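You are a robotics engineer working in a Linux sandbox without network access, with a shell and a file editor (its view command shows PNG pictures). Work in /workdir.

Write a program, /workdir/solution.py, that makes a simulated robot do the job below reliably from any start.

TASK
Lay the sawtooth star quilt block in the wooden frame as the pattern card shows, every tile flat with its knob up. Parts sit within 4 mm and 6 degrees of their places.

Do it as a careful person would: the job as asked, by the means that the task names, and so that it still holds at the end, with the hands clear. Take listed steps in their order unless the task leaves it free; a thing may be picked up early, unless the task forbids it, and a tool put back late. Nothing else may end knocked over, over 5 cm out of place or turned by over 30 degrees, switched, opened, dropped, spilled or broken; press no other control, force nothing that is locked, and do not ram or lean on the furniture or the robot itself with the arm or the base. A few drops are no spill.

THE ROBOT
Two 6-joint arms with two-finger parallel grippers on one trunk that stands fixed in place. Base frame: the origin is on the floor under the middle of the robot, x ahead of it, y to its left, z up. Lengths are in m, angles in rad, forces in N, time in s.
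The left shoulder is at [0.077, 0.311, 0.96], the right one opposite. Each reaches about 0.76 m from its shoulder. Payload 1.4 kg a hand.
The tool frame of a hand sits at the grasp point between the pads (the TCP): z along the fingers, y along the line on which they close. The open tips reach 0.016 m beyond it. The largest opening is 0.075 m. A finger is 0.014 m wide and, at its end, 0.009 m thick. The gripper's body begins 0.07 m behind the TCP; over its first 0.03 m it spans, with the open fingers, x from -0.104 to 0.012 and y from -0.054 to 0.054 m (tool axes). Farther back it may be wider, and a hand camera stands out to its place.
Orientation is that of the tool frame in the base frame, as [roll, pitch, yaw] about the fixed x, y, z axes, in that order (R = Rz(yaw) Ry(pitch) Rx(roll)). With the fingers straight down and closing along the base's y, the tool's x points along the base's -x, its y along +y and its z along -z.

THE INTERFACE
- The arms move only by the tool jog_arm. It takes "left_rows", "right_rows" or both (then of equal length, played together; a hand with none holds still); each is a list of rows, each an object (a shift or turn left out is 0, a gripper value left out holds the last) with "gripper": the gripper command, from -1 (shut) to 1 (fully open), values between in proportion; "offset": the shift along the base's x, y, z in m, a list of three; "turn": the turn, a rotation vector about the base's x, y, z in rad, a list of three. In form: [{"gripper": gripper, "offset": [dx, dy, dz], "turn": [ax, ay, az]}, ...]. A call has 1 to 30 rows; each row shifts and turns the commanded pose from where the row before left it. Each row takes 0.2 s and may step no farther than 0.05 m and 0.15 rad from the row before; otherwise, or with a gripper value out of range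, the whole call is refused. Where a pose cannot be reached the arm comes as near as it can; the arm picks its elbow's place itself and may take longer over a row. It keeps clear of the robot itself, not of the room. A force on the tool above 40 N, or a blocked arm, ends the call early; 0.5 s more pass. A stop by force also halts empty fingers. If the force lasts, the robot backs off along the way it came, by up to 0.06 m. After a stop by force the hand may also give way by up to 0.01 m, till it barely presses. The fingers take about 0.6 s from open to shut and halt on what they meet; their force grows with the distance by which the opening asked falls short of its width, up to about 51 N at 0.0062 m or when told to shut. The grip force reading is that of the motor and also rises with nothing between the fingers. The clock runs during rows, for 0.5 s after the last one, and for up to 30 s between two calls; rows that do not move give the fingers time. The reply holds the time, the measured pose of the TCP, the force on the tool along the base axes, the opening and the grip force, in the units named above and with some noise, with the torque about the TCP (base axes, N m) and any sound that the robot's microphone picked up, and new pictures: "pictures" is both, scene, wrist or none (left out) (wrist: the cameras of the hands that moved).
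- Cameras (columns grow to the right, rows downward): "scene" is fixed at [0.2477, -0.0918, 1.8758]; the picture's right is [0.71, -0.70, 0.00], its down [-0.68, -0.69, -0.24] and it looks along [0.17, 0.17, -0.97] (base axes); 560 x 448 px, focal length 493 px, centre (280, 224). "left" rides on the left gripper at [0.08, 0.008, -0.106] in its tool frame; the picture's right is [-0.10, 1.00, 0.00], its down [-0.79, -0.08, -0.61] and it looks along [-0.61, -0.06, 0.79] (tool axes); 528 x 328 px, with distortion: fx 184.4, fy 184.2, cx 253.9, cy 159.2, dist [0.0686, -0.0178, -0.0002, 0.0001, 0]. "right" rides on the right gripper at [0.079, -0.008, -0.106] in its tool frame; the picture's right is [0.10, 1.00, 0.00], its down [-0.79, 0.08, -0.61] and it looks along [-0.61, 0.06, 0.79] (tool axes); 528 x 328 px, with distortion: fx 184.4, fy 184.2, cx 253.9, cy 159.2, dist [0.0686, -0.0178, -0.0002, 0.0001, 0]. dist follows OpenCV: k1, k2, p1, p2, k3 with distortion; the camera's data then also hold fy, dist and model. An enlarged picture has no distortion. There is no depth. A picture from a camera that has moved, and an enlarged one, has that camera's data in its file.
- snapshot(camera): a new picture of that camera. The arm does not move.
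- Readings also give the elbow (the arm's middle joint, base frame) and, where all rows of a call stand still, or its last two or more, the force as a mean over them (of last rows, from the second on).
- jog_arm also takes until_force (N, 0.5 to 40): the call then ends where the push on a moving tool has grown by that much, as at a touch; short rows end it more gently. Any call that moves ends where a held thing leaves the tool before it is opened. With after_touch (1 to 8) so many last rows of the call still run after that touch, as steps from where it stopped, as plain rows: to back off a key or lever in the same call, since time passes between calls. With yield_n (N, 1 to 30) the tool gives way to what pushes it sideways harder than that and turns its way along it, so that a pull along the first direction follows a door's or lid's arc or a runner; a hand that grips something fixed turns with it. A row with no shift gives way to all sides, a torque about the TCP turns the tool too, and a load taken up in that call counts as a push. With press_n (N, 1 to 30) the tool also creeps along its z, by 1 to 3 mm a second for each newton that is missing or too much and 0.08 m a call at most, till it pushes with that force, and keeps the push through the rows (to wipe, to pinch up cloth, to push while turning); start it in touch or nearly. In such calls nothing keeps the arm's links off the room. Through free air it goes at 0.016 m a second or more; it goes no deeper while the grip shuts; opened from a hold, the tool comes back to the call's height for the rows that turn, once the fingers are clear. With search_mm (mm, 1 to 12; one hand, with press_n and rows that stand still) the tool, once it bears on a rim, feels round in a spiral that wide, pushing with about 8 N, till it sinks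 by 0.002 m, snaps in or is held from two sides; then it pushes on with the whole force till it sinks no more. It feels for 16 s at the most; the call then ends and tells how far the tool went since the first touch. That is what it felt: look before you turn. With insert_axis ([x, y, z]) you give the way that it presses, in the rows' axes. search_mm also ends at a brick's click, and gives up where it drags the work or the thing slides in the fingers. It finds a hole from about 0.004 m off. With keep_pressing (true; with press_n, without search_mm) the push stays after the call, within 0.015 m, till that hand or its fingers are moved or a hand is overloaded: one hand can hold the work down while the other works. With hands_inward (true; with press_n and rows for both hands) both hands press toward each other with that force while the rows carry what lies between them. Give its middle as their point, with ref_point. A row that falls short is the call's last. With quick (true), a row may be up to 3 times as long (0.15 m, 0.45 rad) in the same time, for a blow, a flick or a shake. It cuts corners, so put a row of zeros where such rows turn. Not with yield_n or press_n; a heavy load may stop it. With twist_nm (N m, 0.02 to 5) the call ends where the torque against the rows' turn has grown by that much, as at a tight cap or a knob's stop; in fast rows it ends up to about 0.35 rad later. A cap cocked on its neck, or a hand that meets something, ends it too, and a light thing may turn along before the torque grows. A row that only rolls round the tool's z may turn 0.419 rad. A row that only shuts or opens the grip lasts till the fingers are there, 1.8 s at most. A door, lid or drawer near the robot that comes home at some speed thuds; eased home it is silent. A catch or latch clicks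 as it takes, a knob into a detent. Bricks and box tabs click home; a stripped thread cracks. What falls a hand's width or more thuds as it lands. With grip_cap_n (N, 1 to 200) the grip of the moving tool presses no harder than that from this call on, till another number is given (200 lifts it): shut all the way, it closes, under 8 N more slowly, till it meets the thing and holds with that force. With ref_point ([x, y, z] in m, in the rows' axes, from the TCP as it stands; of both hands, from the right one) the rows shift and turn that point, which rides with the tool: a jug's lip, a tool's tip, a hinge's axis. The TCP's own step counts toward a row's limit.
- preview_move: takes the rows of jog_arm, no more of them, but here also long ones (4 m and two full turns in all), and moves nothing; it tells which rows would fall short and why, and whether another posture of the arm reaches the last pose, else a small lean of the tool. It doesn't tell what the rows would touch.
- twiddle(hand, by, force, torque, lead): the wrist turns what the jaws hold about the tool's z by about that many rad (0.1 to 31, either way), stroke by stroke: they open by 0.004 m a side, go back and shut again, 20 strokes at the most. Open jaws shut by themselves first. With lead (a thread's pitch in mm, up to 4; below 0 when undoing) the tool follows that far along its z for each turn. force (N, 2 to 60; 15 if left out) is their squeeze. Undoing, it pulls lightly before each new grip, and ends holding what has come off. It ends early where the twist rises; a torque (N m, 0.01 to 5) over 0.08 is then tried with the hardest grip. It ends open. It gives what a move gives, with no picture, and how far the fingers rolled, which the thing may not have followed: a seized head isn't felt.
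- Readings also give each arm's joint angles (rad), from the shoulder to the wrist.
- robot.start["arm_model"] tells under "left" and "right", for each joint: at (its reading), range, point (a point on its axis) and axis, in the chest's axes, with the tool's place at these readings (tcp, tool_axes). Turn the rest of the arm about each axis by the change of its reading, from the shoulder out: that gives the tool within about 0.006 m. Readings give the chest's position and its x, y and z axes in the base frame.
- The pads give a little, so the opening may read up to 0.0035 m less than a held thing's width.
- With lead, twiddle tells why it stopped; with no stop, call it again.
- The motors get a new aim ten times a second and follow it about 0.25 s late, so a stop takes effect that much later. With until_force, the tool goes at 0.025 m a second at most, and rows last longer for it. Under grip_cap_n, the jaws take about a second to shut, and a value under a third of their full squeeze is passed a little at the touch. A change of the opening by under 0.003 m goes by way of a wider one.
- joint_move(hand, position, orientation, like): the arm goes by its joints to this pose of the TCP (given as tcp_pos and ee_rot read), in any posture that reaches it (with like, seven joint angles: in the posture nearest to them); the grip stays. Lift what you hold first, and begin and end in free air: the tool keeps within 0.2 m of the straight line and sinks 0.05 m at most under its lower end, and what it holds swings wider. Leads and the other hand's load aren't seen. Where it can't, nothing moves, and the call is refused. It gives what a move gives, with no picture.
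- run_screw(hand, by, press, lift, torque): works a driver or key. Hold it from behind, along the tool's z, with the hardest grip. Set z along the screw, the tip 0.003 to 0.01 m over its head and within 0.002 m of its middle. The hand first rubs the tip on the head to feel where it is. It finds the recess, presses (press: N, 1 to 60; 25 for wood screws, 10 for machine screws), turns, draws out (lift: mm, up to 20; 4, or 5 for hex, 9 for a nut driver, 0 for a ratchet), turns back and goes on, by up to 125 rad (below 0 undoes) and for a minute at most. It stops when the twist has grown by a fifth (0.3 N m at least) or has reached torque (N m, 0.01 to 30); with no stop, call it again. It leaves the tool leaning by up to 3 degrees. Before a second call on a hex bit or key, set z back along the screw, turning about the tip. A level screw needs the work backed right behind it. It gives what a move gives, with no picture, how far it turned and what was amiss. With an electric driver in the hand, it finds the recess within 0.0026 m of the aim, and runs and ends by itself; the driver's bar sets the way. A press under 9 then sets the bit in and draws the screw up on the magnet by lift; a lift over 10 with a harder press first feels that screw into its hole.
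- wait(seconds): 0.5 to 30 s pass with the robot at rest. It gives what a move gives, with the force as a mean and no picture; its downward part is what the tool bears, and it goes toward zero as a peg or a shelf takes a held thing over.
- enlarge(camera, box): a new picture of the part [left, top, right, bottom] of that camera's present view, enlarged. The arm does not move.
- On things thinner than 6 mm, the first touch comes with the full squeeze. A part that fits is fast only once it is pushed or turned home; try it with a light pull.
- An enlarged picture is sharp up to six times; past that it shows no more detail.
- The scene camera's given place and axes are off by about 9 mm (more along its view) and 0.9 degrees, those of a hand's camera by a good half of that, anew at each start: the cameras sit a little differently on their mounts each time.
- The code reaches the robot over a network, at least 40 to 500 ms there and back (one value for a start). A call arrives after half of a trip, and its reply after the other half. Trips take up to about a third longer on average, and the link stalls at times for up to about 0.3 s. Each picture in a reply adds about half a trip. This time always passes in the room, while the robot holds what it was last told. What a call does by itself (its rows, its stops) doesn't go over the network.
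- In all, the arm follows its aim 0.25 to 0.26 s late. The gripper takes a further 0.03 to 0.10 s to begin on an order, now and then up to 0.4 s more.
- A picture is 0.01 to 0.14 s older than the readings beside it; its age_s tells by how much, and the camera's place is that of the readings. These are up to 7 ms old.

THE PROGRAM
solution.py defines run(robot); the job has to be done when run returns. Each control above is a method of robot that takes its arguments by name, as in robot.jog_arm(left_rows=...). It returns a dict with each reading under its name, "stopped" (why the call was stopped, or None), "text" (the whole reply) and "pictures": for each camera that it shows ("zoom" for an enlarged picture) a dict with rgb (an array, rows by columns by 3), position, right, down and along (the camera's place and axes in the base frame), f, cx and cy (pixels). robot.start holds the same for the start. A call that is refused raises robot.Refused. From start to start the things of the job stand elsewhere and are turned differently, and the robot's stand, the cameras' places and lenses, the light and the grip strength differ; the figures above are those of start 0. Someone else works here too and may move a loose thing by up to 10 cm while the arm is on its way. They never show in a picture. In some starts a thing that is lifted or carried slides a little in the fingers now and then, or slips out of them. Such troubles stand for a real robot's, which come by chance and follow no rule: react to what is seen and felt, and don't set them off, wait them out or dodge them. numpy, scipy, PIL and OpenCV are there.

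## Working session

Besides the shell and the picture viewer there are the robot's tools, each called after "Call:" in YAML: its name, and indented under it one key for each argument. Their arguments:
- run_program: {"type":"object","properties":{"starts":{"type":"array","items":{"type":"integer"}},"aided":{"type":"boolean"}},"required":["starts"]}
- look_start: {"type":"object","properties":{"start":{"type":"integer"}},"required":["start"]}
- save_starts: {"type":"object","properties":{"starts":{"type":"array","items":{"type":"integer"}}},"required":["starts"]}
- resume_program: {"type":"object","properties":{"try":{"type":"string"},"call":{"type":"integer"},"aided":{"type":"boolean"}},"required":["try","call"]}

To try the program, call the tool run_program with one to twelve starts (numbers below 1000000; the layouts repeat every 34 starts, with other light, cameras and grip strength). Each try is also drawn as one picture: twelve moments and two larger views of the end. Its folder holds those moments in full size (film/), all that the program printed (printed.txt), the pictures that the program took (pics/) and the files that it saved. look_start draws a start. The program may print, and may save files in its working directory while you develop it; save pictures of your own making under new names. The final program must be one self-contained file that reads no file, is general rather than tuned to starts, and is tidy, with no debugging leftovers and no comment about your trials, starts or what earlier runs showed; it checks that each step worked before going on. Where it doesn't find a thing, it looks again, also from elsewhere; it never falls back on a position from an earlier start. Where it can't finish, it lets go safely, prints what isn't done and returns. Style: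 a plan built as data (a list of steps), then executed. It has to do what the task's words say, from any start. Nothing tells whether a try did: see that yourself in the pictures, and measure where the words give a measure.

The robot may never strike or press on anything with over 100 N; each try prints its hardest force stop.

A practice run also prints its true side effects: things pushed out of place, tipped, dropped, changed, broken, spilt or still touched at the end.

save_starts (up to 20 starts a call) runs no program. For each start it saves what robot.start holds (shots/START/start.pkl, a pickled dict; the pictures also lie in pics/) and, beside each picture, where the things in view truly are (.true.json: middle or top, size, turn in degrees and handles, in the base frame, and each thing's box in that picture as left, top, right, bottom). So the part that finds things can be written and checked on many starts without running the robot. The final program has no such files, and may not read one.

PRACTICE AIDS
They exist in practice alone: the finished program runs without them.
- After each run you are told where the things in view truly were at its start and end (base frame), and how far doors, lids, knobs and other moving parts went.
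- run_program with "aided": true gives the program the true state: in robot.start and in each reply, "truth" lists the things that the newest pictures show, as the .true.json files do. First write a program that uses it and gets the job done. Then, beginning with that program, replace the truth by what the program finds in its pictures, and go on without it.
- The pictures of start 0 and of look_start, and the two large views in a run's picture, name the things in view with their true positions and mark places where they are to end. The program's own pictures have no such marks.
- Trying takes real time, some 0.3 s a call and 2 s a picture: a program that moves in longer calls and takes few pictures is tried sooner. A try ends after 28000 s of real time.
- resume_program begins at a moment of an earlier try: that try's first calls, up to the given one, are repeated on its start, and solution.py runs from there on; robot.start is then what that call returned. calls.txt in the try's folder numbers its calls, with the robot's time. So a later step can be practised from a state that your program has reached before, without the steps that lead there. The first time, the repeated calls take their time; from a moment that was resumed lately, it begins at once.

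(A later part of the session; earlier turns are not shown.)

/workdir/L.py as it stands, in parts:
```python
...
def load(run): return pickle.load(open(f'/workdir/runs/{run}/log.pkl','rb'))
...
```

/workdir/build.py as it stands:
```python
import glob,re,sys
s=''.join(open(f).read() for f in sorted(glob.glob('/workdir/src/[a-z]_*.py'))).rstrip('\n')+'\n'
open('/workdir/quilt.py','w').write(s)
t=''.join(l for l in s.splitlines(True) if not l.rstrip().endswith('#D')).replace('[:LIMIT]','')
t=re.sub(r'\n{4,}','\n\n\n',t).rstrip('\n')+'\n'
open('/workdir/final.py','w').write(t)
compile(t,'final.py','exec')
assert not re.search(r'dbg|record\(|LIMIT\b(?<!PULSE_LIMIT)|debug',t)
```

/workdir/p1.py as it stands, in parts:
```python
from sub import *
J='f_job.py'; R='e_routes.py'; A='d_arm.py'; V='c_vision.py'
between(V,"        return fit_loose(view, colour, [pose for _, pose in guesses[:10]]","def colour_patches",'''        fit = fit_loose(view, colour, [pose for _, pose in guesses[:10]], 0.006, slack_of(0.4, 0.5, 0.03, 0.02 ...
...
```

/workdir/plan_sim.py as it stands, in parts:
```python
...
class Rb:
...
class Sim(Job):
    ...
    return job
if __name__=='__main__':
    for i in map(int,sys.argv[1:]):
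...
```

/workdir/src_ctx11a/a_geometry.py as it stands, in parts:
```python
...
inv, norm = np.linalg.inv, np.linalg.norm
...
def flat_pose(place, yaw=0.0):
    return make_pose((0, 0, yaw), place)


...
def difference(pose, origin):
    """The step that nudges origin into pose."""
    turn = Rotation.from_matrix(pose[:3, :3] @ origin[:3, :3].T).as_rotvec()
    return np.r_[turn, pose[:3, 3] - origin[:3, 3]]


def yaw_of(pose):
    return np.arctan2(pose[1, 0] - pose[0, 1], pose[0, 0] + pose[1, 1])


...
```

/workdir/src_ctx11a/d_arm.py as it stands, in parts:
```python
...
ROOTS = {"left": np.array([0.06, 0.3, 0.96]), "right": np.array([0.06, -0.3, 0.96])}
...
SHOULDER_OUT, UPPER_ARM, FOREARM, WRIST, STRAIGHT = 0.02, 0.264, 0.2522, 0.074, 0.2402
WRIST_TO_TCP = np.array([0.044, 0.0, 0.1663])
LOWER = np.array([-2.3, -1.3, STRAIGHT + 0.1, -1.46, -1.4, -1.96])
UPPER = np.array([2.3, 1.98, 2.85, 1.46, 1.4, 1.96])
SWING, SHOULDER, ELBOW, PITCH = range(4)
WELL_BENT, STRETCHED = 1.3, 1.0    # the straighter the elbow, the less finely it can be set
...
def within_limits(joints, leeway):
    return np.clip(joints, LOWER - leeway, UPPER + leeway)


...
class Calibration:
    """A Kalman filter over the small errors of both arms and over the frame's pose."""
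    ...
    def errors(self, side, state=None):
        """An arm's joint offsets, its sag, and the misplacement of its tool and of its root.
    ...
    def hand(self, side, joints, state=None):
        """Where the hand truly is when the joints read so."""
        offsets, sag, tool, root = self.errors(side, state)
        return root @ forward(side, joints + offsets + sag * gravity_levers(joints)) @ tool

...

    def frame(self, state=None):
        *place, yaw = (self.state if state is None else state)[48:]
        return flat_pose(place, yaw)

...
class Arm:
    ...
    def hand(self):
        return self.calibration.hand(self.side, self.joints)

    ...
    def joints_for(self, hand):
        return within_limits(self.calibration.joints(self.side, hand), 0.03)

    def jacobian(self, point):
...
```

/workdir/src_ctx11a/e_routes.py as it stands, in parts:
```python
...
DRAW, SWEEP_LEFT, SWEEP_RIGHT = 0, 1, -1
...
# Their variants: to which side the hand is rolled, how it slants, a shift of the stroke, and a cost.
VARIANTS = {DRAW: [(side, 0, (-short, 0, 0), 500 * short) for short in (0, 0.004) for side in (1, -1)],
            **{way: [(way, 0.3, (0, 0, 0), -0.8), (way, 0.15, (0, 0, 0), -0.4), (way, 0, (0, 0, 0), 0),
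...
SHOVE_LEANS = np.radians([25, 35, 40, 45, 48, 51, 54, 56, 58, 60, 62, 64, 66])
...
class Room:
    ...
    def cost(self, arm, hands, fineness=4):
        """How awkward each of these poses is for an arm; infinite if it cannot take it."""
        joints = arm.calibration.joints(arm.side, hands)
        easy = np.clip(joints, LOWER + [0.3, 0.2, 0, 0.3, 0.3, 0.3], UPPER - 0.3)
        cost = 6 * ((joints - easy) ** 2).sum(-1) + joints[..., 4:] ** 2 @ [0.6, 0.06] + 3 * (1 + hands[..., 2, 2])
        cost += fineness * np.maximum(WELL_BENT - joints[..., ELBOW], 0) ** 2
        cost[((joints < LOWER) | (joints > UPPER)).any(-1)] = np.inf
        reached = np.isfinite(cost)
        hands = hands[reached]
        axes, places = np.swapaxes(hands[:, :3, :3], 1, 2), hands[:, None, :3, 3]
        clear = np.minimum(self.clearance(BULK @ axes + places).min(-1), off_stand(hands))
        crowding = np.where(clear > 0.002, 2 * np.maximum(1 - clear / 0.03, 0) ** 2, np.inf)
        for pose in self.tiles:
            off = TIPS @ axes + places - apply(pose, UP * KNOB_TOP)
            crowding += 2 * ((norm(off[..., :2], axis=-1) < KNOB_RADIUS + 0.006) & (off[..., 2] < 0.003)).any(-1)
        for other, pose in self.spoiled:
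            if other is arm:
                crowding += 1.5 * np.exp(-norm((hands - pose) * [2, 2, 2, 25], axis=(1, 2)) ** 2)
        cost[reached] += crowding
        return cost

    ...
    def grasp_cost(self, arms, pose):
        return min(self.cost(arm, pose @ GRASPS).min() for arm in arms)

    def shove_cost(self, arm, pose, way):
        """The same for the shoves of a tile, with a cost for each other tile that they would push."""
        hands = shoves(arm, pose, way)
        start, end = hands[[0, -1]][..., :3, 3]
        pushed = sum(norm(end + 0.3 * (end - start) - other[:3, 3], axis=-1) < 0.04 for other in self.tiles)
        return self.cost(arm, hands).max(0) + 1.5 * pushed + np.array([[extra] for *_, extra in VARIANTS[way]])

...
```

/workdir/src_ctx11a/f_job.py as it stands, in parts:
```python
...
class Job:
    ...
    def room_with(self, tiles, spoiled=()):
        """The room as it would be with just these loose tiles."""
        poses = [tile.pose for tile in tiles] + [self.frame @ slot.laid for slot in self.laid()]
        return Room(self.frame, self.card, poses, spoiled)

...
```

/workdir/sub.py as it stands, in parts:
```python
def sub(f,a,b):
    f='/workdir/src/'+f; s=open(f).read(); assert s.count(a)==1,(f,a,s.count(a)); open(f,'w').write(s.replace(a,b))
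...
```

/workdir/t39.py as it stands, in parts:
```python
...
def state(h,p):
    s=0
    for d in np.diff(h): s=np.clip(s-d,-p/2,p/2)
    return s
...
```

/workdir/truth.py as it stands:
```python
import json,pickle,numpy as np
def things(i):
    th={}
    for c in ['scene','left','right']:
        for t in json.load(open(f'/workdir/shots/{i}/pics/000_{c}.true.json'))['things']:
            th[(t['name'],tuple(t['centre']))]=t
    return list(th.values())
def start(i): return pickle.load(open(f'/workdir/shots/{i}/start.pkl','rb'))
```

View /workdir/v/a.png

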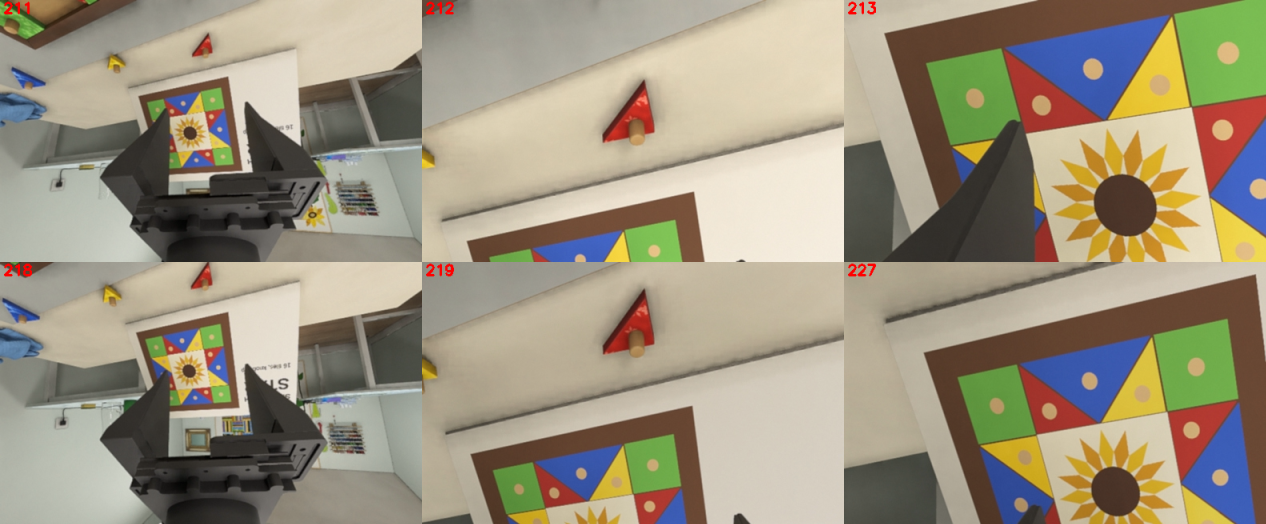

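```bash
cd /workdir && cat > p2.py <<'E'
from sub import *
J='f_job.py'; R='e_routes.py'; A='d_arm.py'; V='c_vision.py'
sub(A,'''LOWER = np.array([-2.3, -1.3, STRAIGHT + 0.1, -1.46, -1.4, -1.96])''','''LEAST_BEND = 0.1
LOWER = np.array([-2.3, -1.3, STRAIGHT + LEAST_BEND, -1.46, -1.4, -1.96])''')
sub(A,'''    def frame(self, state=None):''','''    def idle_bend(self, side, joints):
        """The bend that the elbow reads when it is truly straight, as it makes up for the wrist's pitch."""
        lever = np.sin(joints[..., PITCH] + joints[..., ELBOW] / 2 + 0.15)
        return np.sqrt(np.maximum(3.6 * self.errors(side)[0][PITCH] * lever, 0))

    def frame(self, state=None):''')
sub(A,'''        return within_limits(self.calibration.joints(self.side, hand), 0.03)
''','''        """The joints for a pose; toward one that is out of reach, the arm stretches as far as it may."""
        joints = self.calibration.joints(self.side, hand)
        straightest = STRAIGHT + np.hypot(LEAST_BEND, self.calibration.idle_bend(self.side, joints))
        lacking = np.maximum(straightest - joints[..., ELBOW], 0)
        return within_limits(joints + lacking[..., None] * [0, -0.49, 1, -0.51, 0, 0], 0.03)
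''')
sub(R,'''        cost += fineness * np.maximum(WELL_BENT - joints[..., ELBOW], 0) ** 2
        cost[((joints < LOWER) | (joints > UPPER)).any(-1)] = np.inf
''','''        idle = arm.calibration.idle_bend(arm.side, joints)
        bend = np.sqrt(np.maximum((joints[..., ELBOW] - STRAIGHT) ** 2 - idle ** 2, 0))
        cost += fineness * np.maximum(WELL_BENT - STRAIGHT - bend, 0) ** 2
        cost[((joints < LOWER) | (joints > UPPER)).any(-1) | (bend < LEAST_BEND)] = np.inf
''')
E
python3 p2.py && python3 build.py && (P=0.1,0.08 OMP_NUM_THREADS=1 python3 plan_sim.py 19 29 8 23 > o1.txt 2>&1 &) ; P=-0.11,0 OMP_NUM_THREADS=1 python3 plan_sim.py 26 ; sleep 45; cut -c1-700 o1.txt
```

```text
26 [0.52, -0.09] moves 32 left 0 worst 4.9 slot 1.3 q2 1.11 lean 36 17s Wr+0 48/2.8(739 -425) Wr+0 45/2.1(725 -422) Wr+0 56/2.7(751 -120) Wr+0 51/2.3(737 -124) Wr+0 48/2.0(723 -127) Wr-1 45/2.1(720 -128) Wr+0 48/1.8(726 -165) Wr+0 45/1.6(720 -166) Tr44/4.9*0.47>T0.9 Wr+0 56/2.7(774 -264) Wr+0 54/2.1(760 -265) Wr+0 48/1.8(745 -265) Wr+0 45/1.5(731 -266) Tl47/3.3*0.78>T1.6 Wl+0 66/8.3(735 51) Wl+0 62/4.5(721 56) Wl-1 60/4.9(720 57) Wr+0 58/5.6(720 23) Wl-1 64/7.9(720 23) Wr+0 58/3.9(720 -11) Wr-1 54/4.9(720 -11) Wr+0 56/3.2(732 -46) Wr+0 51/3.0(720 -51) Wr-1 51/3.5(720 -51) Wr+0 54/2.6(730 -87) Wr+0 48/2.3(720 -90) Wr-1 48/2.7(720 -90) Wr+0 48/2.2(728 -127) Wr+0 48/1.9(720 -129) Wr-1 45/2.1(720 -129) Wr+0 48/1.8(726 -166) Wr+0 45/1.6(720 -167) Tr44/4.7*0.50>T1.6 G34 Tr44/2.3*0.74>P0.9 Tr47/3.1*0.69>P1.3 Tr35/1.8*0.79>P0.7
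Wr+0 48/2.8(739 -425) Wr+0 45/2.1(725 -422) Tr40/1.2>T0.7 Wr+0 56/2.7(751 -120) Wr+0 51/2.3(737 -124) Wr+0 48/2.0(723 -127) Wr-1 45/2.1(720 -128) Wr+0 48/1.8(726 -165) Wr+0 45/1.6(720 -166) Tr44/4.9*0.47>T0.9 Wr+0 56/2.7(774 -264) Wr+0 54/2.1(760 -265) Wr+0 48/1.8(745 -265) Wr+0 45/1.5(731 -266) Tl47/3.3*0.78>T1.6 Wl+0 66/8.3(735 51) Wl+0 62/4.5(721 56) Wl-1 60/4.9(720 57) Wr+0 58/5.6(720 23) Wl-1 64/7.9(720 23) Wr+0 58/3.9(720 -11) Wr-1 54/4.9(720 -11) Wr+0 56/3.2(732 -46) Wr+0 51/3.0(720 -51) Wr-1 51/3.5(720 -51) Wr+0 54/2.6(730 -87) Wr+0 48/2.3(720 -90) Wr-1 48/2.7(720 -90) Wr+0 48/2.2(728 -127) Wr+0 48/1.9(720 -129) Wr-1 45/2.1(720 -129) Wr+0 48/1.8(726 -166) Wr+0 45/1.6(720 -167) Tr44/4.7*0.50>T1.6 G34 Tr18/0.1>P0.2 Pr35/0.5>S1.3 | Tr18/0.2>P0.2 Pr18/0.2>S0.2 | Tl40/0.7>P1.4 Pr18/0.2>S0.2 | Tr44/2.3*0.74>P0.9 Pr30/0.4>S0.4 | Tr18/0.2>P0.2 Pr35/0.6>S0.6 | Tr18/0.3>P0.2 Pr18/0.2>S0.2 | Tr24/0.3>P0.3 Pr18/0.2>S0.2 | Tr47/3.1*0.69>P1.3 Pr24/0.4>S0.4 | Tr18/0.2>P0.2 Pr30/0.4>S0.4 | Tr18/0.2>P0.2 Pr30/0.4>S0.6 | Tr18/0.1>P0.2 Pr18/0.2>S0.2 | Tr30/0.4>P0.4 Pr18/0.2>S0.2 | Tr18/0.3>P0.2 Pr35/0.6>S0.6 | Tr35/0.7>P0.6 Pr24/0.3>S0.5 | Tr44/1.0>P1.0 Pr10/0.5>S0.2 | Tr35/1.8*0.79>P0.7 Pr18/0.3>S0.3 |
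19 [0.47, -0.09] moves 32 left 0 worst 1.8 slot 0.4 q2 1.38 lean 30 15s G0
29 [0.47, -0.04] moves 32 left 0 worst 2.7 slot 0.5 q2 1.31 lean 32 15s Wl+0 54/1.9(771 239) Wl+0 51/1.5(757 240) G3
8 [0.42, -0.09] moves 32 left 0 worst 1.9 slot 0.2 q2 1.36 lean 18 17s G0
23 [0.52, -0.09] moves 32 left 0 worst 2.5 slot 1.0 q2 1.21 lean 34 12s Wr+0 48/1.8(747 -211) Wl+0 54/1.7(754 162) Wl+0 51/1.4(740 165) G4
```

```bash
cd /workdir && python3 build.py && grep -n "idle_bend" quilt.py && grep -n "blue" runs/025_start26/dbg.txt | grep -v "judge\|held" | cut -c1-150 | head -50
```

```text
766:    def idle_bend(self, side, joints):
861:        straightest = STRAIGHT + np.hypot(LEAST_BEND, self.calibration.idle_bend(self.side, joints))
1152:        idle = arm.calibration.idle_bend(arm.side, joints)
20:  83.8 v21 spot blue 0.886 199 [539.59  98.85 748.07] 0.901 164.150
22:  92.1 v24 spot blue 0.823 155 [738.08  56.05 740.99] 0.670 129.585
30: 109.5 v32 spot blue 0.879 184 [ 654.87 -364.46  742.93] 0.143 93.896
31: 115.6 v34 spot blue 0.764 136 [ 381.4  -423.62  743.66] 13.407 -62.666
122: 254.6 v61 shove blue [738.08  56.05 740.99] {} -1 left inf
123: 254.6 v61 choose None None inf left blue [738.08  56.05 740.99]
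124: 254.6 v61 shove blue [738.08  56.05 740.99] {} 1 left inf
125: 254.6 v61 shove blue [738.08  56.05 740.99] {} -1 left inf
126: 266.9 v62 tile blue 0.818 151 [ 3.22 -1.57  3.34  2.2   2.14 -1.38]
127: 266.9 v62 shove blue [740.28  58.19 739.61] {} -1 left inf
128: 266.9 v62 choose None None inf left blue [740.28  58.19 739.61]
129: 266.9 v62 shove blue [740.28  58.19 739.61] {} 1 left inf
130: 266.9 v62 shove blue [740.28  58.19 739.61] {} -1 left inf
702:1037.9 v237 choose blue [71.43  0.  ] 4.160 right blue [ 381.4  -423.62  743.66]
703:1043.0 v238 tile blue 0.788 166 [  9.22   9.45 -17.5   -2.47   3.59   0.97]
705:1045.1 v239 tile blue 0.754 157 [ 4.29 -2.58 -3.22 -0.39 -1.5   0.05]
707:1050.0 v240 tile blue 0.719 157 [0.9  1.13 3.69 0.02 1.15 0.51]
714:1067.3 v242 tile blue 0.731 170 [-16.32  -7.4   11.92   0.15  -0.97   0.6 ]
716:1067.3 v242 choose blue [71.43  0.  ] 1.164 right blue [520.27 -93.18 760.45]
718:1074.5 v243 tile blue 0.705 185 [ 1.67 -2.68 -4.36  0.81 -1.78 -1.51]
722:1076.7 v244 tile blue 0.640 176 [ 5.3  -7.46  6.43 -0.57  0.87 -0.56]
726:1078.7 v245 tile blue 0.702 174 [ 4.38 -7.29  5.87  0.22 -0.4   0.78]
748:1102.8 v251 choose blue [ 0.   71.43] 4.760 right blue [ 654.87 -364.46  742.93]
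749:1108.0 v252 tile blue 0.866 185 [-6.05 -4.71  0.01 -0.96  0.28  2.12]
751:1110.1 v253 tile blue 0.794 181 [-2.94 -3.93 -6.29 -0.38 -2.9  -0.55]
753:1113.4 v254 tile blue 0.760 175 [3.15 4.8  3.54 0.01 1.61 1.  ]
760:1126.0 v256 tile blue 0.750 184 [10.08  3.    1.11  1.87  0.98  0.62]
762:1126.0 v256 choose blue [ 0.   71.43] 0.861 right blue [520.85 -91.26 759.66]
764:1130.4 v257 tile blue 0.775 156 [-0.3  -8.29 -2.95  0.42 -0.76 -1.17]
768:1132.6 v258 tile blue 0.709 132 [-7.07 -3.07 -6.29  0.02 -0.53 -0.53]
772:1135.0 v259 tile blue 0.665 125 [-3.9  14.8  -3.92 -0.65  0.35  1.09]
794:1159.7 v265 choose blue [-71.43   0.  ] 5.387 left blue [539.59  98.85 748.07]
795:1171.8 v266 tile blue 0.828 195 [  9.43   0.4  -11.27  -1.22   1.8   -1.87]
797:1174.0 v267 tile blue 0.693 191 [ 2.69 -0.84  3.59  0.13  1.18 -0.14]
799:1175.8 v268 tile blue 0.665 115 [ 0.81 -4.31 -1.51 -1.01  0.03 -0.14]
806:1187.7 v270 tile blue 0.797 196 [-7.51 -4.93 -5.65  1.31 -2.09  0.7 ]
808:1187.7 v270 choose blue [-71.43   0.  ] 0.886 right blue [522.15 -88.91 759.76]
810:1200.1 v271 tile blue 0.721 164 [ 3.88  1.71  3.72  0.62  0.47 -1.19]
814:1202.3 v272 tile blue 0.715 157 [-2.36 -0.93  2.48  0.25 -0.23 -0.81]
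818:1204.3 v273 tile blue 0.675 149 [ 2.58 -0.62 -0.96  0.26  0.63  0.77]
840:1229.5 v279 shove blue [740.28  58.19 739.61] {} -1 left inf
841:1229.5 v279 choose blue [ -0.   -71.43] inf left blue [740.28  58.19 739.61]
842:1229.5 v279 shove blue [740.28  58.19 739.61] {} 1 left inf
843:1229.5 v279 shove blue [740.28  58.19 739.61] {} -1 left inf
844:1243.6 v280 tile blue 0.833 150 [ 0.16  3.98 -1.35 -2.45 -2.51 -1.28]
845:1243.6 v280 shove blue [737.82  55.68 738.33] {} -1 left inf
846:1243.6 v280 choose blue [ -0.   -71.43] inf left blue [737.82  55.68 738.33]
847:1243.6 v280 shove blue [737.82  55.68 738.33] {} 1 left inf
848:1243.6 v280 shove blue [737.82  55.68 738.33] {} -1 left inf
849:1243.6 v280 TROUBLE no hand can get at a tile for a blue place
```

```bash
cd /workdir && cat > t82.py <<'E'
from plan_sim import *
import pickle
from scipy.optimize import least_squares
np.set_printoptions(precision=2,suppress=True,linewidth=200)
def rebuild(job,log,t0,t1):
    for side in ROOTS:
        V=[d for d in log['views'] if d['side']==side and t0<d['time']<t1]
        if not V: continue
        part=Calibration.PARTS[side]; sp=Calibration.ARM_SPREAD
        def res(x):
            st=job.calibration.state.copy(); st[part]=x*sp
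            return np.r_[np.concatenate([difference(job.calibration.hand(side,d['q'],st),d['hand'])/np.repeat([.003,.001],3) for d in V]),x*.5]
        job.calibration.state[part]=least_squares(res,np.zeros(24)).x*sp
        fr=V[-1]['frame']
    job.calibration.state[48:]=(*fr[:3,3],yaw_of(fr))
if __name__=='__main__':
    log=pickle.load(open('runs/025_start26/log.pkl','rb'))
    job=Sim(Rb(0)); job.log=[]; rebuild(job,log,60,300)
    print(1000*job.calibration.state[:24]); print(1000*job.calibration.state[24:])
    room=job.room_with([])
    for back in range(0,30,3):
        p=np.array([.738,.056,.740]); u=(p-ROOTS['left'])*[1,1,0]; u/=norm(u)
        pose=flat_pose(p-u*back/1000,2.26)
        out=[]
        for way in (DRAW,1,-1):
            c=room.shove_cost(job.arms[0],pose,way); v,l=np.unravel_index(c.argmin(),c.shape); out.append('%d: %.1f v%d %.0f'%(way,c.min(),v,np.degrees(SHOVE_LEANS[l])))
        print(back,out)
    print('grasp costs')
    for x in (.66,.68,.70,.72):
        print(x,' '.join('%5.1f'%min(99,room.grasp_cost(job.arms,flat_pose((x,y,.74),2.26))) for y in np.arange(-.25,.36,.05)))
E
OMP_NUM_THREADS=1 python3 t82.py; sed -n 32,121p runs/025_start26/dbg.txt | grep "SHOVED" | cut -c1-120
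```

```text
[  -0.82   -0.18   -1.43 -113.67   48.04  -79.13   -0.      4.5    -2.87   34.47   -0.      0.     -0.99   -1.05   -0.87    0.04    0.03   -0.19   14.88   -7.2    -4.17   -0.27    0.16    2.44]
[  0.03   1.08   0.51 -10.57  -6.47  -0.08   0.     0.97   2.19   4.42   0.    -0.    -0.16  -3.95   0.07   0.04  -0.02   0.11  -4.41  -0.14   0.18   0.8    0.31  -1.99 520.37 -90.34 743.66  -7.44]
0 ['0: inf v0 25', '1: inf v0 25', '-1: inf v0 25']
3 ['0: 7.9 v3 66', '1: inf v0 25', '-1: 8.3 v3 66']
6 ['0: 6.2 v1 66', '1: inf v0 25', '-1: 7.6 v3 66']
9 ['0: 5.5 v1 66', '1: inf v0 25', '-1: 6.2 v2 64']
12 ['0: 4.9 v1 64', '1: 8.1 v3 58', '-1: 5.6 v2 64']
15 ['0: 4.5 v1 64', '1: 7.4 v3 58', '-1: 5.1 v2 62']
18 ['0: 4.1 v1 62', '1: 7.0 v3 58', '-1: 4.7 v2 62']
21 ['0: 3.8 v1 62', '1: 5.7 v2 56', '-1: 4.3 v2 60']
24 ['0: 3.5 v1 60', '1: 5.2 v2 56', '-1: 4.0 v2 60']
27 ['0: 3.3 v1 60', '1: 4.8 v2 56', '-1: 3.7 v2 58']
grasp costs
0.66   0.8   0.9   1.2   1.6   2.5   3.9   3.4   2.1   1.6   1.3   1.1   1.1   1.1
0.68   1.0   1.2   1.9   2.6   3.8  99.0  99.0   3.8   2.5   1.9   1.7   1.7   1.8
0.7   1.4   1.8   2.9   4.0  99.0  99.0  99.0  99.0  99.0   3.4   2.8   2.7   2.8
0.72   2.1   2.9   4.5  99.0  99.0  99.0  99.0  99.0  99.0  99.0  99.0  99.0  99.0
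 134.7 v41 SHOVED r 0 681.249 667.810 [ -1.48  -4.75 -31.76 -12.66   5.52   1.77]
 146.3 v43 SHOVED r 0 707.034 692.819 [  0.21  -8.72  68.02 -13.56  -4.39   1.65]
 156.5 v45 SHOVED r 0 691.661 683.935 [  5.3   -3.97 -33.19  -7.39  -2.34   0.85]
 173.0 v47 SHOVED r 0 683.840 673.082 [   3.37    4.85 -342.93   -9.56   -6.32    1.59]
 183.2 v49 SHOVED r 0 673.863 672.637 [  2.27   1.35 -68.27  -1.14  -0.52   1.08]
 207.3 v53 SHOVED r -1 670.948 619.626 [   7.87  -21.51 1397.68  -44.99  -35.68    8.72]
 224.3 v55 SHOVED r 0 716.812 702.677 [  0.25  -2.18  -4.47 -14.12  -0.66   1.19]
 234.2 v57 SHOVED r 0 702.784 690.131 [  2.71   0.57  -4.2  -12.69   0.48   1.12]
 244.5 v59 SHOVED r 0 689.870 677.335 [  0.9   -1.16  -5.23 -12.54  -0.3    0.82]
 254.6 v61 SHOVED r 0 677.004 666.155 [ -1.72  -5.48   9.55 -10.87   0.04   1.58]
```

```bash
cd /workdir && cat > p3.py <<'E'
from sub import *
sub('e_routes.py','''VARIANTS = {DRAW: [(side, 0, (-short, 0, 0), 500 * short) for short in (0, 0.004) for side in (1, -1)],''','''VARIANTS = {DRAW: [(side, 0, (-short, 0, short / 4), 500 * short) for short in (0, 0.004, 0.009) for side in (1, -1)],''')
E
python3 p3.py && python3 build.py && awk 'length>120' final.py; OMP_NUM_THREADS=1 python3 t82.py | sed -n 3,6p; cp quilt.py solution.py; rm -rf src_ctx11a; cp -r src src_ctx11a
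```

```text
0 ['0: 9.7 v5 66', '1: inf v0 25', '-1: inf v0 25']
3 ['0: 7.8 v3 66', '1: inf v0 25', '-1: 8.3 v3 66']
6 ['0: 6.2 v1 66', '1: inf v0 25', '-1: 7.6 v3 66']
9 ['0: 5.5 v1 66', '1: inf v0 25', '-1: 6.2 v2 64']
```

Call:
run_program:
  starts: [53,94,49,50,52,55,56,63]

```text
start 53: the program ran to its end; ended at 1392 s after 1059 calls; force stops 0; side effects: none; picture: runs/029_start53/film.png
truly, at the start (base frame, m): quilt block frame middle [0.47, -0.09, 0.755], turned -90.0 degrees; square tile middle [0.669, 0.155, 0.757], turned -69.0 degrees; square tile middle [0.525, -0.36, 0.76], turned -102.0 degrees; square tile middle [0.659, -0.051, 0.758], turned -170.0 degrees; square tile middle [0.625, -0.219, 0.76], turned 160.0 degrees; large triangle tile middle [0.425, 0.191, 0.76], turned -151.0 degrees; large triangle tile middle [0.363, -0.453, 0.752], turned 179.0 degrees; large triangle tile middle [0.558, 0.083, 0.76], turned 19.0 degrees; large triangle tile middle [0.635, -0.34, 0.76], turned -57.0 degrees; small triangle tile middle [0.391, 0.278, 0.751], turned 143.0 degrees; small triangle tile middle [0.469, -0.28, 0.76], turned -115.0 degrees; small triangle tile middle [0.293, 0.237, 0.752], turned -143.0 degrees; small triangle tile middle [0.658, -0.123, 0.757], turned -105.0 degrees; small triangle tile middle [0.305, 0.073, 0.739], turned -114.0 degrees; small triangle tile middle [0.647, 0.303, 0.752], turned -158.0 degrees; small triangle tile middle [0.459, -0.459, 0.756], turned -39.0 degrees
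truly, at the end (base frame, m): quilt block frame middle [0.47, -0.09, 0.755], turned -90.0 degrees; square tile middle [0.402, -0.157, 0.766], turned -180.0 degrees; square tile middle [0.538, -0.022, 0.766], turned -90.0 degrees; square tile middle [0.538, -0.158, 0.766], turned 180.0 degrees; square tile middle [0.402, -0.022, 0.766], turned -180.0 degrees; large triangle tile middle [0.471, -0.157, 0.766], turned 0.0 degrees; large triangle tile middle [0.538, -0.09, 0.766], turned 90.0 degrees; large triangle tile middle [0.47, -0.022, 0.766], turned -180.0 degrees; large triangle tile middle [0.403, -0.089, 0.766], turned -90.0 degrees; small triangle tile middle [0.403, -0.066, 0.766], turned -91.0 degrees; small triangle tile middle [0.537, -0.114, 0.766], turned 90.0 degrees; small triangle tile middle [0.494, -0.023, 0.766], turned 179.0 degrees; small triangle tile middle [0.446, -0.157, 0.766], turned 0.0 degrees; small triangle tile middle [0.538, -0.066, 0.766], turned 89.0 degrees; small triangle tile middle [0.403, -0.113, 0.766], turned -89.0 degrees; small triangle tile middle [0.446, -0.023, 0.766], turned -180.0 degrees
Trying again: a green tile is not where it was.
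Trying again: a green tile is not where it was.
Trying again: a green tile is not where it was.
Trying again: a green tile is not where it was.
Trying again: a green tile is not where it was.
Trying again: a green tile is not where it was.
Trying again: a green tile is not where it was.
Trying again: the blue tile has left the fingers.
Trying again: the right arm was stopped: stopped in row 9 (right hand): the held thing left the tool; the commanded pose is now the measured one.
The block is laid.

start 94: the program ran to its end; ended at 1407 s after 1059 calls; force stops 0; side effects: none; picture: runs/029_start94/film.png
truly, at the start (base frame, m): quilt block frame middle [0.52, -0.09, 0.755], turned -90.0 degrees; square tile middle [0.371, -0.138, 0.758], turned 82.0 degrees; square tile middle [0.774, -0.264, 0.752], turned 87.0 degrees; square tile middle [0.557, 0.247, 0.76], turned 134.0 degrees; square tile middle [0.547, -0.285, 0.76], turned 5.0 degrees; large triangle tile middle [0.54, 0.095, 0.76], turned 164.0 degrees; large triangle tile middle [0.381, -0.418, 0.761], turned -63.0 degrees; large triangle tile middle [0.735, 0.051, 0.752], turned 130.0 degrees; large triangle tile middle [0.651, -0.365, 0.76], turned 94.0 degrees; small triangle tile middle [0.353, 0.172, 0.751], turned -151.0 degrees; small triangle tile middle [0.751, -0.12, 0.752], turned 110.0 degrees; small triangle tile middle [0.668, -0.155, 0.76], turned 162.0 degrees; small triangle tile middle [0.739, -0.425, 0.752], turned 6.0 degrees; small triangle tile middle [0.536, -0.449, 0.757], turned -22.0 degrees; small triangle tile middle [0.369, 0.013, 0.758], turned -173.0 degrees; small triangle tile middle [0.474, -0.285, 0.76], turned 72.0 degrees
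truly, at the end (base frame, m): quilt block frame middle [0.52, -0.09, 0.755], turned -90.0 degrees; square tile middle [0.452, -0.022, 0.766], turned 0.0 degrees; square tile middle [0.587, -0.159, 0.766], turned 90.0 degrees; square tile middle [0.451, -0.158, 0.766], turned 90.0 degrees; square tile middle [0.588, -0.022, 0.766], turned 0.0 degrees; large triangle tile middle [0.453, -0.09, 0.766], turned -90.0 degrees; large triangle tile middle [0.588, -0.089, 0.766], turned 90.0 degrees; large triangle tile middle [0.735, 0.05, 0.752], turned 130.0 degrees; large triangle tile middle [0.519, -0.022, 0.766], turned 180.0 degrees; small triangle tile middle [0.452, -0.066, 0.766], turned -90.0 degrees; small triangle tile middle [0.587, -0.113, 0.766], turned 90.0 degrees; small triangle tile middle [0.54, -0.024, 0.766], turned 180.0 degrees; small triangle tile middle [0.496, -0.157, 0.766], turned 0.0 degrees; small triangle tile middle [0.452, -0.114, 0.766], turned -92.0 degrees; small triangle tile middle [0.496, -0.023, 0.766], turned 180.0 degrees; small triangle tile middle [0.587, -0.067, 0.766], turned 89.0 degrees
Trying again: the left arm was stopped: stopped in row 5 (left hand): the arm was blocked; the commanded pose is now the measured one.
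Trying again: the left arm cannot get at the blue tile.
Trying again: the left arm was stopped: stopped in row 5 (left hand): the arm was blocked; the commanded pose is now the measured one.
Trying again: the left arm cannot get at the blue tile.
Trying again: the green tile has slid in the fingers.
Trying again: the left arm was stopped: stopped in row 5 (left hand): the arm was blocked; the commanded pose is now the measured one.
Trying again: the left arm cannot get at the blue tile.
Trying again: the left arm was stopped: stopped in row 5 (left hand): the arm was blocked; the commanded pose is now the measured one.
Trying again: the left arm was stopped: stopped in row 6 (left hand): the arm was blocked; the commanded pose is now the measured one.
Trying again: the left arm cannot get at the blue tile.
Trying again: a blue tile is not where it was.
Trying again: the left arm was stopped: stopped in row 5 (left hand): the arm was blocked; the commanded pose is now the measured one.
Trying again: the left arm was stopped: stopped in row 7 (left hand): the arm was blocked; the commanded pose is now the measured one.
Trying again: the left arm was stopped: stopped in row 5 (left hand): the arm was blocked; the commanded pose is now the measured one.
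Trying again: a blue tile is not where it was.
Trying again: the left arm was stopped: stopped in row 5 (left hand): the arm was blocked; the commanded pose is now the measured one.
Trying again: the left arm cannot get at the blue tile.
Trying again: the left arm cannot get at the blue tile.
Trying again: the left arm was stopped: stopped in row 5 (left hand): the arm was blocked; the commanded pose is now the measured one.
Trying again: the left arm was stopped: stopped in row 6 (left hand): the arm was blocked; the commanded pose is now the measured one.
Trying again: the left arm was stopped: stopped in row 5 (left hand): the arm was blocked; the commanded pose is now the measured one.
Trying again: a blue tile is not where it was.
Trying again: the left arm was stopped: stopped in row 5 (left hand): the arm was blocked; the commanded pose is now the measured one.
Not laid: blue large.

start 49: the program ran to its end; ended at 1077 s after 904 calls; force stops 0; side effects: none; picture: runs/029_start49/film.png
truly, at the start (base frame, m): quilt block frame middle [0.42, 0.01, 0.755], turned -90.0 degrees; square tile middle [0.568, 0.277, 0.76], turned -29.0 degrees; square tile middle [0.462, -0.343, 0.757], turned 80.0 degrees; square tile middle [0.634, 0.096, 0.752], turned 179.0 degrees; square tile middle [0.432, -0.267, 0.76], turned -168.0 degrees; large triangle tile middle [0.474, 0.376, 0.755], turned -90.0 degrees; large triangle tile middle [0.637, -0.192, 0.754], turned -179.0 degrees; large triangle tile middle [0.569, 0.188, 0.76], turned 136.0 degrees; large triangle tile middle [0.566, -0.316, 0.76], turned 42.0 degrees; small triangle tile middle [0.413, 0.288, 0.76], turned -11.0 degrees; small triangle tile middle [0.361, -0.157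, 0.76], turned -96.0 degrees; small triangle tile middle [0.58, -0.031, 0.76], turned -79.0 degrees; small triangle tile middle [0.26, -0.261, 0.756], turned -91.0 degrees; small triangle tile middle [0.248, -0.098, 0.752], turned -57.0 degrees; small triangle tile middle [0.459, 0.191, 0.76], turned 20.0 degrees; small triangle tile middle [0.485, -0.167, 0.76], turned 70.0 degrees
truly, at the end (base frame, m): quilt block frame middle [0.42, 0.01, 0.755], turned -90.0 degrees; square tile middle [0.488, 0.078, 0.766], turned -90.0 degrees; square tile middle [0.352, 0.078, 0.766], turned 180.0 degrees; square tile middle [0.488, -0.058, 0.766], turned 180.0 degrees; square tile middle [0.352, -0.058, 0.766], turned 180.0 degrees; large triangle tile middle [0.42, 0.077, 0.766], turned 180.0 degrees; large triangle tile middle [0.42, -0.057, 0.766], turned -1.0 degrees; large triangle tile middle [0.352, 0.011, 0.766], turned -90.0 degrees; large triangle tile middle [0.488, 0.01, 0.766], turned 90.0 degrees; small triangle tile middle [0.444, 0.077, 0.766], turned 179.0 degrees; small triangle tile middle [0.487, -0.014, 0.766], turned 90.0 degrees; small triangle tile middle [0.396, -0.057, 0.766], turned 0.0 degrees; small triangle tile middle [0.353, 0.034, 0.766], turned -90.0 degrees; small triangle tile middle [0.443, -0.058, 0.766], turned -1.0 degrees; small triangle tile middle [0.352, -0.014, 0.766], turned -91.0 degrees; small triangle tile middle [0.487, 0.034, 0.766], turned 88.0 degrees
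Trying again: the yellow tile has slid in the fingers.
The block is laid.

start 50: the program ran to its end; ended at 1158 s after 921 calls; force stops 0; side effects: none; picture: runs/029_start50/film.png
truly, at the start (base frame, m): quilt block frame middle [0.37, -0.04, 0.755], turned -90.0 degrees; square tile middle [0.286, 0.191, 0.76], turned -94.0 degrees; square tile middle [0.369, -0.227, 0.76], turned 141.0 degrees; square tile middle [0.528, -0.081, 0.76], turned 121.0 degrees; square tile middle [0.564, -0.176, 0.757], turned -122.0 degrees; large triangle tile middle [0.288, 0.341, 0.754], turned -84.0 degrees; large triangle tile middle [0.239, -0.342, 0.76], turned 150.0 degrees; large triangle tile middle [0.609, 0.126, 0.752], turned 111.0 degrees; large triangle tile middle [0.616, -0.362, 0.752], turned -116.0 degrees; small triangle tile middle [0.416, 0.222, 0.76], turned 159.0 degrees; small triangle tile middle [0.196, 0.001, 0.752], turned -146.0 degrees; small triangle tile middle [0.637, 0.236, 0.752], turned 90.0 degrees; small triangle tile middle [0.338, -0.315, 0.76], turned -160.0 degrees; small triangle tile middle [0.252, -0.215, 0.76], turned 18.0 degrees; small triangle tile middle [0.472, 0.12, 0.76], turned 148.0 degrees; small triangle tile middle [0.384, -0.399, 0.757], turned 120.0 degrees
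truly, at the end (base frame, m): quilt block frame middle [0.37, -0.04, 0.755], turned -90.0 degrees; square tile middle [0.302, 0.028, 0.766], turned -90.0 degrees; square tile middle [0.438, 0.028, 0.766], turned -180.0 degrees; square tile middle [0.302, -0.108, 0.766], turned 90.0 degrees; square tile middle [0.439, -0.108, 0.766], turned -90.0 degrees; large triangle tile middle [0.37, 0.027, 0.766], turned -180.0 degrees; large triangle tile middle [0.438, -0.039, 0.766], turned 90.0 degrees; large triangle tile middle [0.372, -0.107, 0.766], turned 0.0 degrees; large triangle tile middle [0.303, -0.04, 0.766], turned -90.0 degrees; small triangle tile middle [0.394, 0.027, 0.766], turned -179.0 degrees; small triangle tile middle [0.302, -0.016, 0.766], turned -90.0 degrees; small triangle tile middle [0.346, -0.106, 0.766], turned 0.0 degrees; small triangle tile middle [0.438, -0.063, 0.766], turned 90.0 degrees; small triangle tile middle [0.438, -0.016, 0.766], turned 89.0 degrees; small triangle tile middle [0.303, -0.063, 0.766], turned -88.0 degrees; small triangle tile middle [0.347, 0.027, 0.766], turned -179.0 degrees
Trying again: the red tile has slid in the fingers.
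Trying again: a yellow tile is not where it was.
Trying again: a yellow tile is not where it was.
Trying again: a yellow tile is not where it was.
The block is laid.

start 52: the program ran to its end; ended at 1351 s after 919 calls; force stops 0; side effects: none; picture: runs/029_start52/film.png
truly, at the start (base frame, m): quilt block frame middle [0.47, -0.04, 0.755], turned -90.0 degrees; square tile middle [0.499, 0.31, 0.758], turned -62.0 degrees; square tile middle [0.551, -0.239, 0.76], turned 136.0 degrees; square tile middle [0.67, 0.152, 0.757], turned 152.0 degrees; square tile middle [0.647, -0.109, 0.76], turned 19.0 degrees; large triangle tile middle [0.518, 0.233, 0.76], turned 7.0 degrees; large triangle tile middle [0.37, -0.398, 0.756], turned 27.0 degrees; large triangle tile middle [0.693, -0.015, 0.752], turned -97.0 degrees; large triangle tile middle [0.625, -0.351, 0.76], turned -147.0 degrees; small triangle tile middle [0.371, 0.261, 0.76], turned 24.0 degrees; small triangle tile middle [0.459, -0.219, 0.76], turned -89.0 degrees; small triangle tile middle [0.74, 0.31, 0.752], turned 54.0 degrees; small triangle tile middle [0.518, -0.319, 0.76], turned 47.0 degrees; small triangle tile middle [0.337, -0.269, 0.76], turned -103.0 degrees; small triangle tile middle [0.462, 0.13, 0.76], turned 160.0 degrees; small triangle tile middle [0.701, -0.257, 0.752], turned 169.0 degrees
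truly, at the end (base frame, m): quilt block frame middle [0.451, -0.046, 0.755], turned -93.0 degrees; square tile middle [0.387, 0.026, 0.766], turned 177.0 degrees; square tile middle [0.523, 0.018, 0.766], turned 177.0 degrees; square tile middle [0.378, -0.11, 0.766], turned 87.0 degrees; square tile middle [0.515, -0.118, 0.766], turned -3.0 degrees; large triangle tile middle [0.383, -0.041, 0.766], turned -94.0 degrees; large triangle tile middle [0.518, -0.049, 0.766], turned 86.0 degrees; large triangle tile middle [0.454, 0.021, 0.766], turned 177.0 degrees; large triangle tile middle [0.447, -0.113, 0.766], turned -4.0 degrees; small triangle tile middle [0.385, -0.019, 0.766], turned -93.0 degrees; small triangle tile middle [0.479, 0.019, 0.766], turned 176.0 degrees; small triangle tile middle [0.422, -0.111, 0.766], turned -3.0 degrees; small triangle tile middle [0.517, -0.074, 0.766], turned 87.0 degrees; small triangle tile middle [0.519, -0.027, 0.766], turned 85.0 degrees; small triangle tile middle [0.431, 0.022, 0.766], turned 177.0 degrees; small triangle tile middle [0.47, -0.115, 0.766], turned -4.0 degrees
Trying again: the blue tile has moved.
Trying again: the frame is not where it was.
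Trying again: the green tile has left the fingers.
The block is laid.

start 55: the program ran to its end; ended at 73 s after 55 calls; force stops 0; side effects: none; picture: runs/029_start55/film.png
truly, at the start (base frame, m): quilt block frame middle [0.47, -0.04, 0.755], turned -90.0 degrees; square tile middle [0.326, 0.191, 0.759], turned 28.0 degrees; square tile middle [0.595, -0.352, 0.76], turned -40.0 degrees; square tile middle [0.535, 0.252, 0.76], turned -159.0 degrees; square tile middle [0.667, -0.19, 0.757], turned 3.0 degrees; large triangle tile middle [0.532, 0.353, 0.752], turned -18.0 degrees; large triangle tile middle [0.337, -0.32, 0.76], turned 56.0 degrees; large triangle tile middle [0.659, 0.128, 0.759], turned 114.0 degrees; large triangle tile middle [0.678, 0.023, 0.754], turned 154.0 degrees; small triangle tile middle [0.308, 0.304, 0.75], turned -168.0 degrees; small triangle tile middle [0.518, -0.419, 0.752], turned -144.0 degrees; small triangle tile middle [0.468, 0.244, 0.76], turned -174.0 degrees; small triangle tile middle [0.526, -0.237, 0.76], turned -177.0 degrees; small triangle tile middle [0.426, -0.21, 0.76], turned 4.0 degrees; small triangle tile middle [0.462, 0.13, 0.76], turned 160.0 degrees; small triangle tile middle [0.714, -0.295, 0.752], turned 140.0 degrees
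truly, at the end (base frame, m): quilt block frame middle [0.47, -0.04, 0.755], turned -90.0 degrees; square tile middle [0.326, 0.191, 0.759], turned 28.0 degrees; square tile middle [0.595, -0.352, 0.76], turned -40.0 degrees; square tile middle [0.535, 0.252, 0.76], turned -159.0 degrees; square tile middle [0.667, -0.19, 0.757], turned 3.0 degrees; large triangle tile middle [0.532, 0.353, 0.752], turned -18.0 degrees; large triangle tile middle [0.337, -0.32, 0.76], turned 56.0 degrees; large triangle tile middle [0.659, 0.128, 0.759], turned 114.0 degrees; large triangle tile middle [0.678, 0.023, 0.754], turned 154.0 degrees; small triangle tile middle [0.308, 0.304, 0.75], turned -168.0 degrees; small triangle tile middle [0.518, -0.419, 0.752], turned -144.0 degrees; small triangle tile middle [0.468, 0.244, 0.76], turned -174.0 degrees; small triangle tile middle [0.526, -0.237, 0.76], turned -177.0 degrees; small triangle tile middle [0.426, -0.21, 0.76], turned 4.0 degrees; small triangle tile middle [0.462, 0.13, 0.76], turned 160.0 degrees; small triangle tile middle [0.714, -0.295, 0.752], turned 140.0 degrees
Trouble: the left camera does not make out its fingers.
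Trouble: the left camera does not make out its fingers.
Trouble: the left camera does not make out its fingers.
Not laid: square, square, square, square, small, small, small, small, small, small, small, small, large, large, large, large.

start 56: the program ran to its end; ended at 1101 s after 815 calls; force stops 0; side effects: none; picture: runs/029_start56/film.png
truly, at the start (base frame, m): quilt block frame middle [0.47, -0.09, 0.755], turned -90.0 degrees; square tile middle [0.519, 0.184, 0.76], turned -20.0 degrees; square tile middle [0.604, -0.366, 0.76], turned -172.0 degrees; square tile middle [0.429, 0.077, 0.76], turned 179.0 degrees; square tile middle [0.698, -0.373, 0.752], turned 176.0 degrees; large triangle tile middle [0.449, 0.185, 0.76], turned -85.0 degrees; large triangle tile middle [0.529, -0.375, 0.76], turned 95.0 degrees; large triangle tile middle [0.618, 0.277, 0.755], turned -29.0 degrees; large triangle tile middle [0.677, -0.203, 0.752], turned 32.0 degrees; small triangle tile middle [0.356, 0.276, 0.752], turned -175.0 degrees; small triangle tile middle [0.36, -0.28, 0.76], turned -98.0 degrees; small triangle tile middle [0.516, 0.262, 0.756], turned -70.0 degrees; small triangle tile middle [0.451, -0.439, 0.757], turned 169.0 degrees; small triangle tile middle [0.699, -0.301, 0.752], turned -5.0 degrees; small triangle tile middle [0.628, -0.017, 0.76], turned -44.0 degrees; small triangle tile middle [0.525, -0.268, 0.76], turned -75.0 degrees
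truly, at the end (base frame, m): quilt block frame middle [0.47, -0.09, 0.755], turned -90.0 degrees; square tile middle [0.402, -0.158, 0.766], turned 0.0 degrees; square tile middle [0.402, -0.022, 0.766], turned -90.0 degrees; square tile middle [0.538, -0.022, 0.766], turned 180.0 degrees; square tile middle [0.538, -0.158, 0.766], turned 180.0 degrees; large triangle tile middle [0.47, -0.022, 0.766], turned 179.0 degrees; large triangle tile middle [0.538, -0.089, 0.766], turned 90.0 degrees; large triangle tile middle [0.403, -0.089, 0.766], turned -90.0 degrees; large triangle tile middle [0.47, -0.157, 0.766], turned 0.0 degrees; small triangle tile middle [0.446, -0.157, 0.766], turned 0.0 degrees; small triangle tile middle [0.494, -0.023, 0.766], turned 180.0 degrees; small triangle tile middle [0.403, -0.066, 0.766], turned -90.0 degrees; small triangle tile middle [0.538, -0.113, 0.766], turned 90.0 degrees; small triangle tile middle [0.447, -0.023, 0.766], turned 179.0 degrees; small triangle tile middle [0.494, -0.157, 0.766], turned -1.0 degrees; small triangle tile middle [0.537, -0.066, 0.766], turned 89.0 degrees
The block is laid.

start 63: the program ran to its end; ended at 1283 s after 948 calls; force stops 0; side effects: none; picture: runs/029_start63/film.png
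truly, at the start (base frame, m): quilt block frame middle [0.47, -0.04, 0.755], turned -90.0 degrees; square tile middle [0.352, 0.229, 0.76], turned 11.0 degrees; square tile middle [0.532, -0.386, 0.759], turned -160.0 degrees; square tile middle [0.574, 0.35, 0.752], turned 13.0 degrees; square tile middle [0.588, -0.227, 0.76], turned 49.0 degrees; large triangle tile middle [0.771, 0.239, 0.752], turned -69.0 degrees; large triangle tile middle [0.365, -0.233, 0.76], turned 0.0 degrees; large triangle tile middle [0.666, 0.067, 0.757], turned -24.0 degrees; large triangle tile middle [0.712, -0.317, 0.752], turned 22.0 degrees; small triangle tile middle [0.452, 0.335, 0.752], turned -118.0 degrees; small triangle tile middle [0.635, -0.12, 0.76], turned 113.0 degrees; small triangle tile middle [0.687, 0.166, 0.752], turned -129.0 degrees; small triangle tile middle [0.386, -0.41, 0.751], turned -46.0 degrees; small triangle tile middle [0.471, -0.201, 0.76], turned 54.0 degrees; small triangle tile middle [0.574, 0.253, 0.76], turned 101.0 degrees; small triangle tile middle [0.67, -0.038, 0.758], turned -128.0 degrees
truly, at the end (base frame, m): quilt block frame middle [0.47, -0.041, 0.755], turned -90.0 degrees; square tile middle [0.402, 0.028, 0.766], turned 0.0 degrees; square tile middle [0.538, 0.028, 0.766], turned -90.0 degrees; square tile middle [0.402, -0.109, 0.766], turned 0.0 degrees; square tile middle [0.539, -0.109, 0.766], turned 90.0 degrees; large triangle tile middle [0.403, -0.041, 0.766], turned -90.0 degrees; large triangle tile middle [0.537, -0.041, 0.766], turned 90.0 degrees; large triangle tile middle [0.47, -0.107, 0.766], turned 0.0 degrees; large triangle tile middle [0.469, 0.027, 0.766], turned 180.0 degrees; small triangle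 tile middle [0.492, 0.026, 0.766], turned 179.0 degrees; small triangle tile middle [0.402, -0.017, 0.766], turned -90.0 degrees; small triangle tile middle [0.446, -0.107, 0.766], turned 1.0 degrees; small triangle tile middle [0.537, -0.064, 0.766], turned 90.0 degrees; small triangle tile middle [0.537, -0.016, 0.766], turned 90.0 degrees; small triangle tile middle [0.403, -0.064, 0.766], turned -89.0 degrees; small triangle tile middle [0.495, -0.108, 0.766], turned 0.0 degrees
Trying again: the red tile has slid in the fingers.
The block is laid.
```

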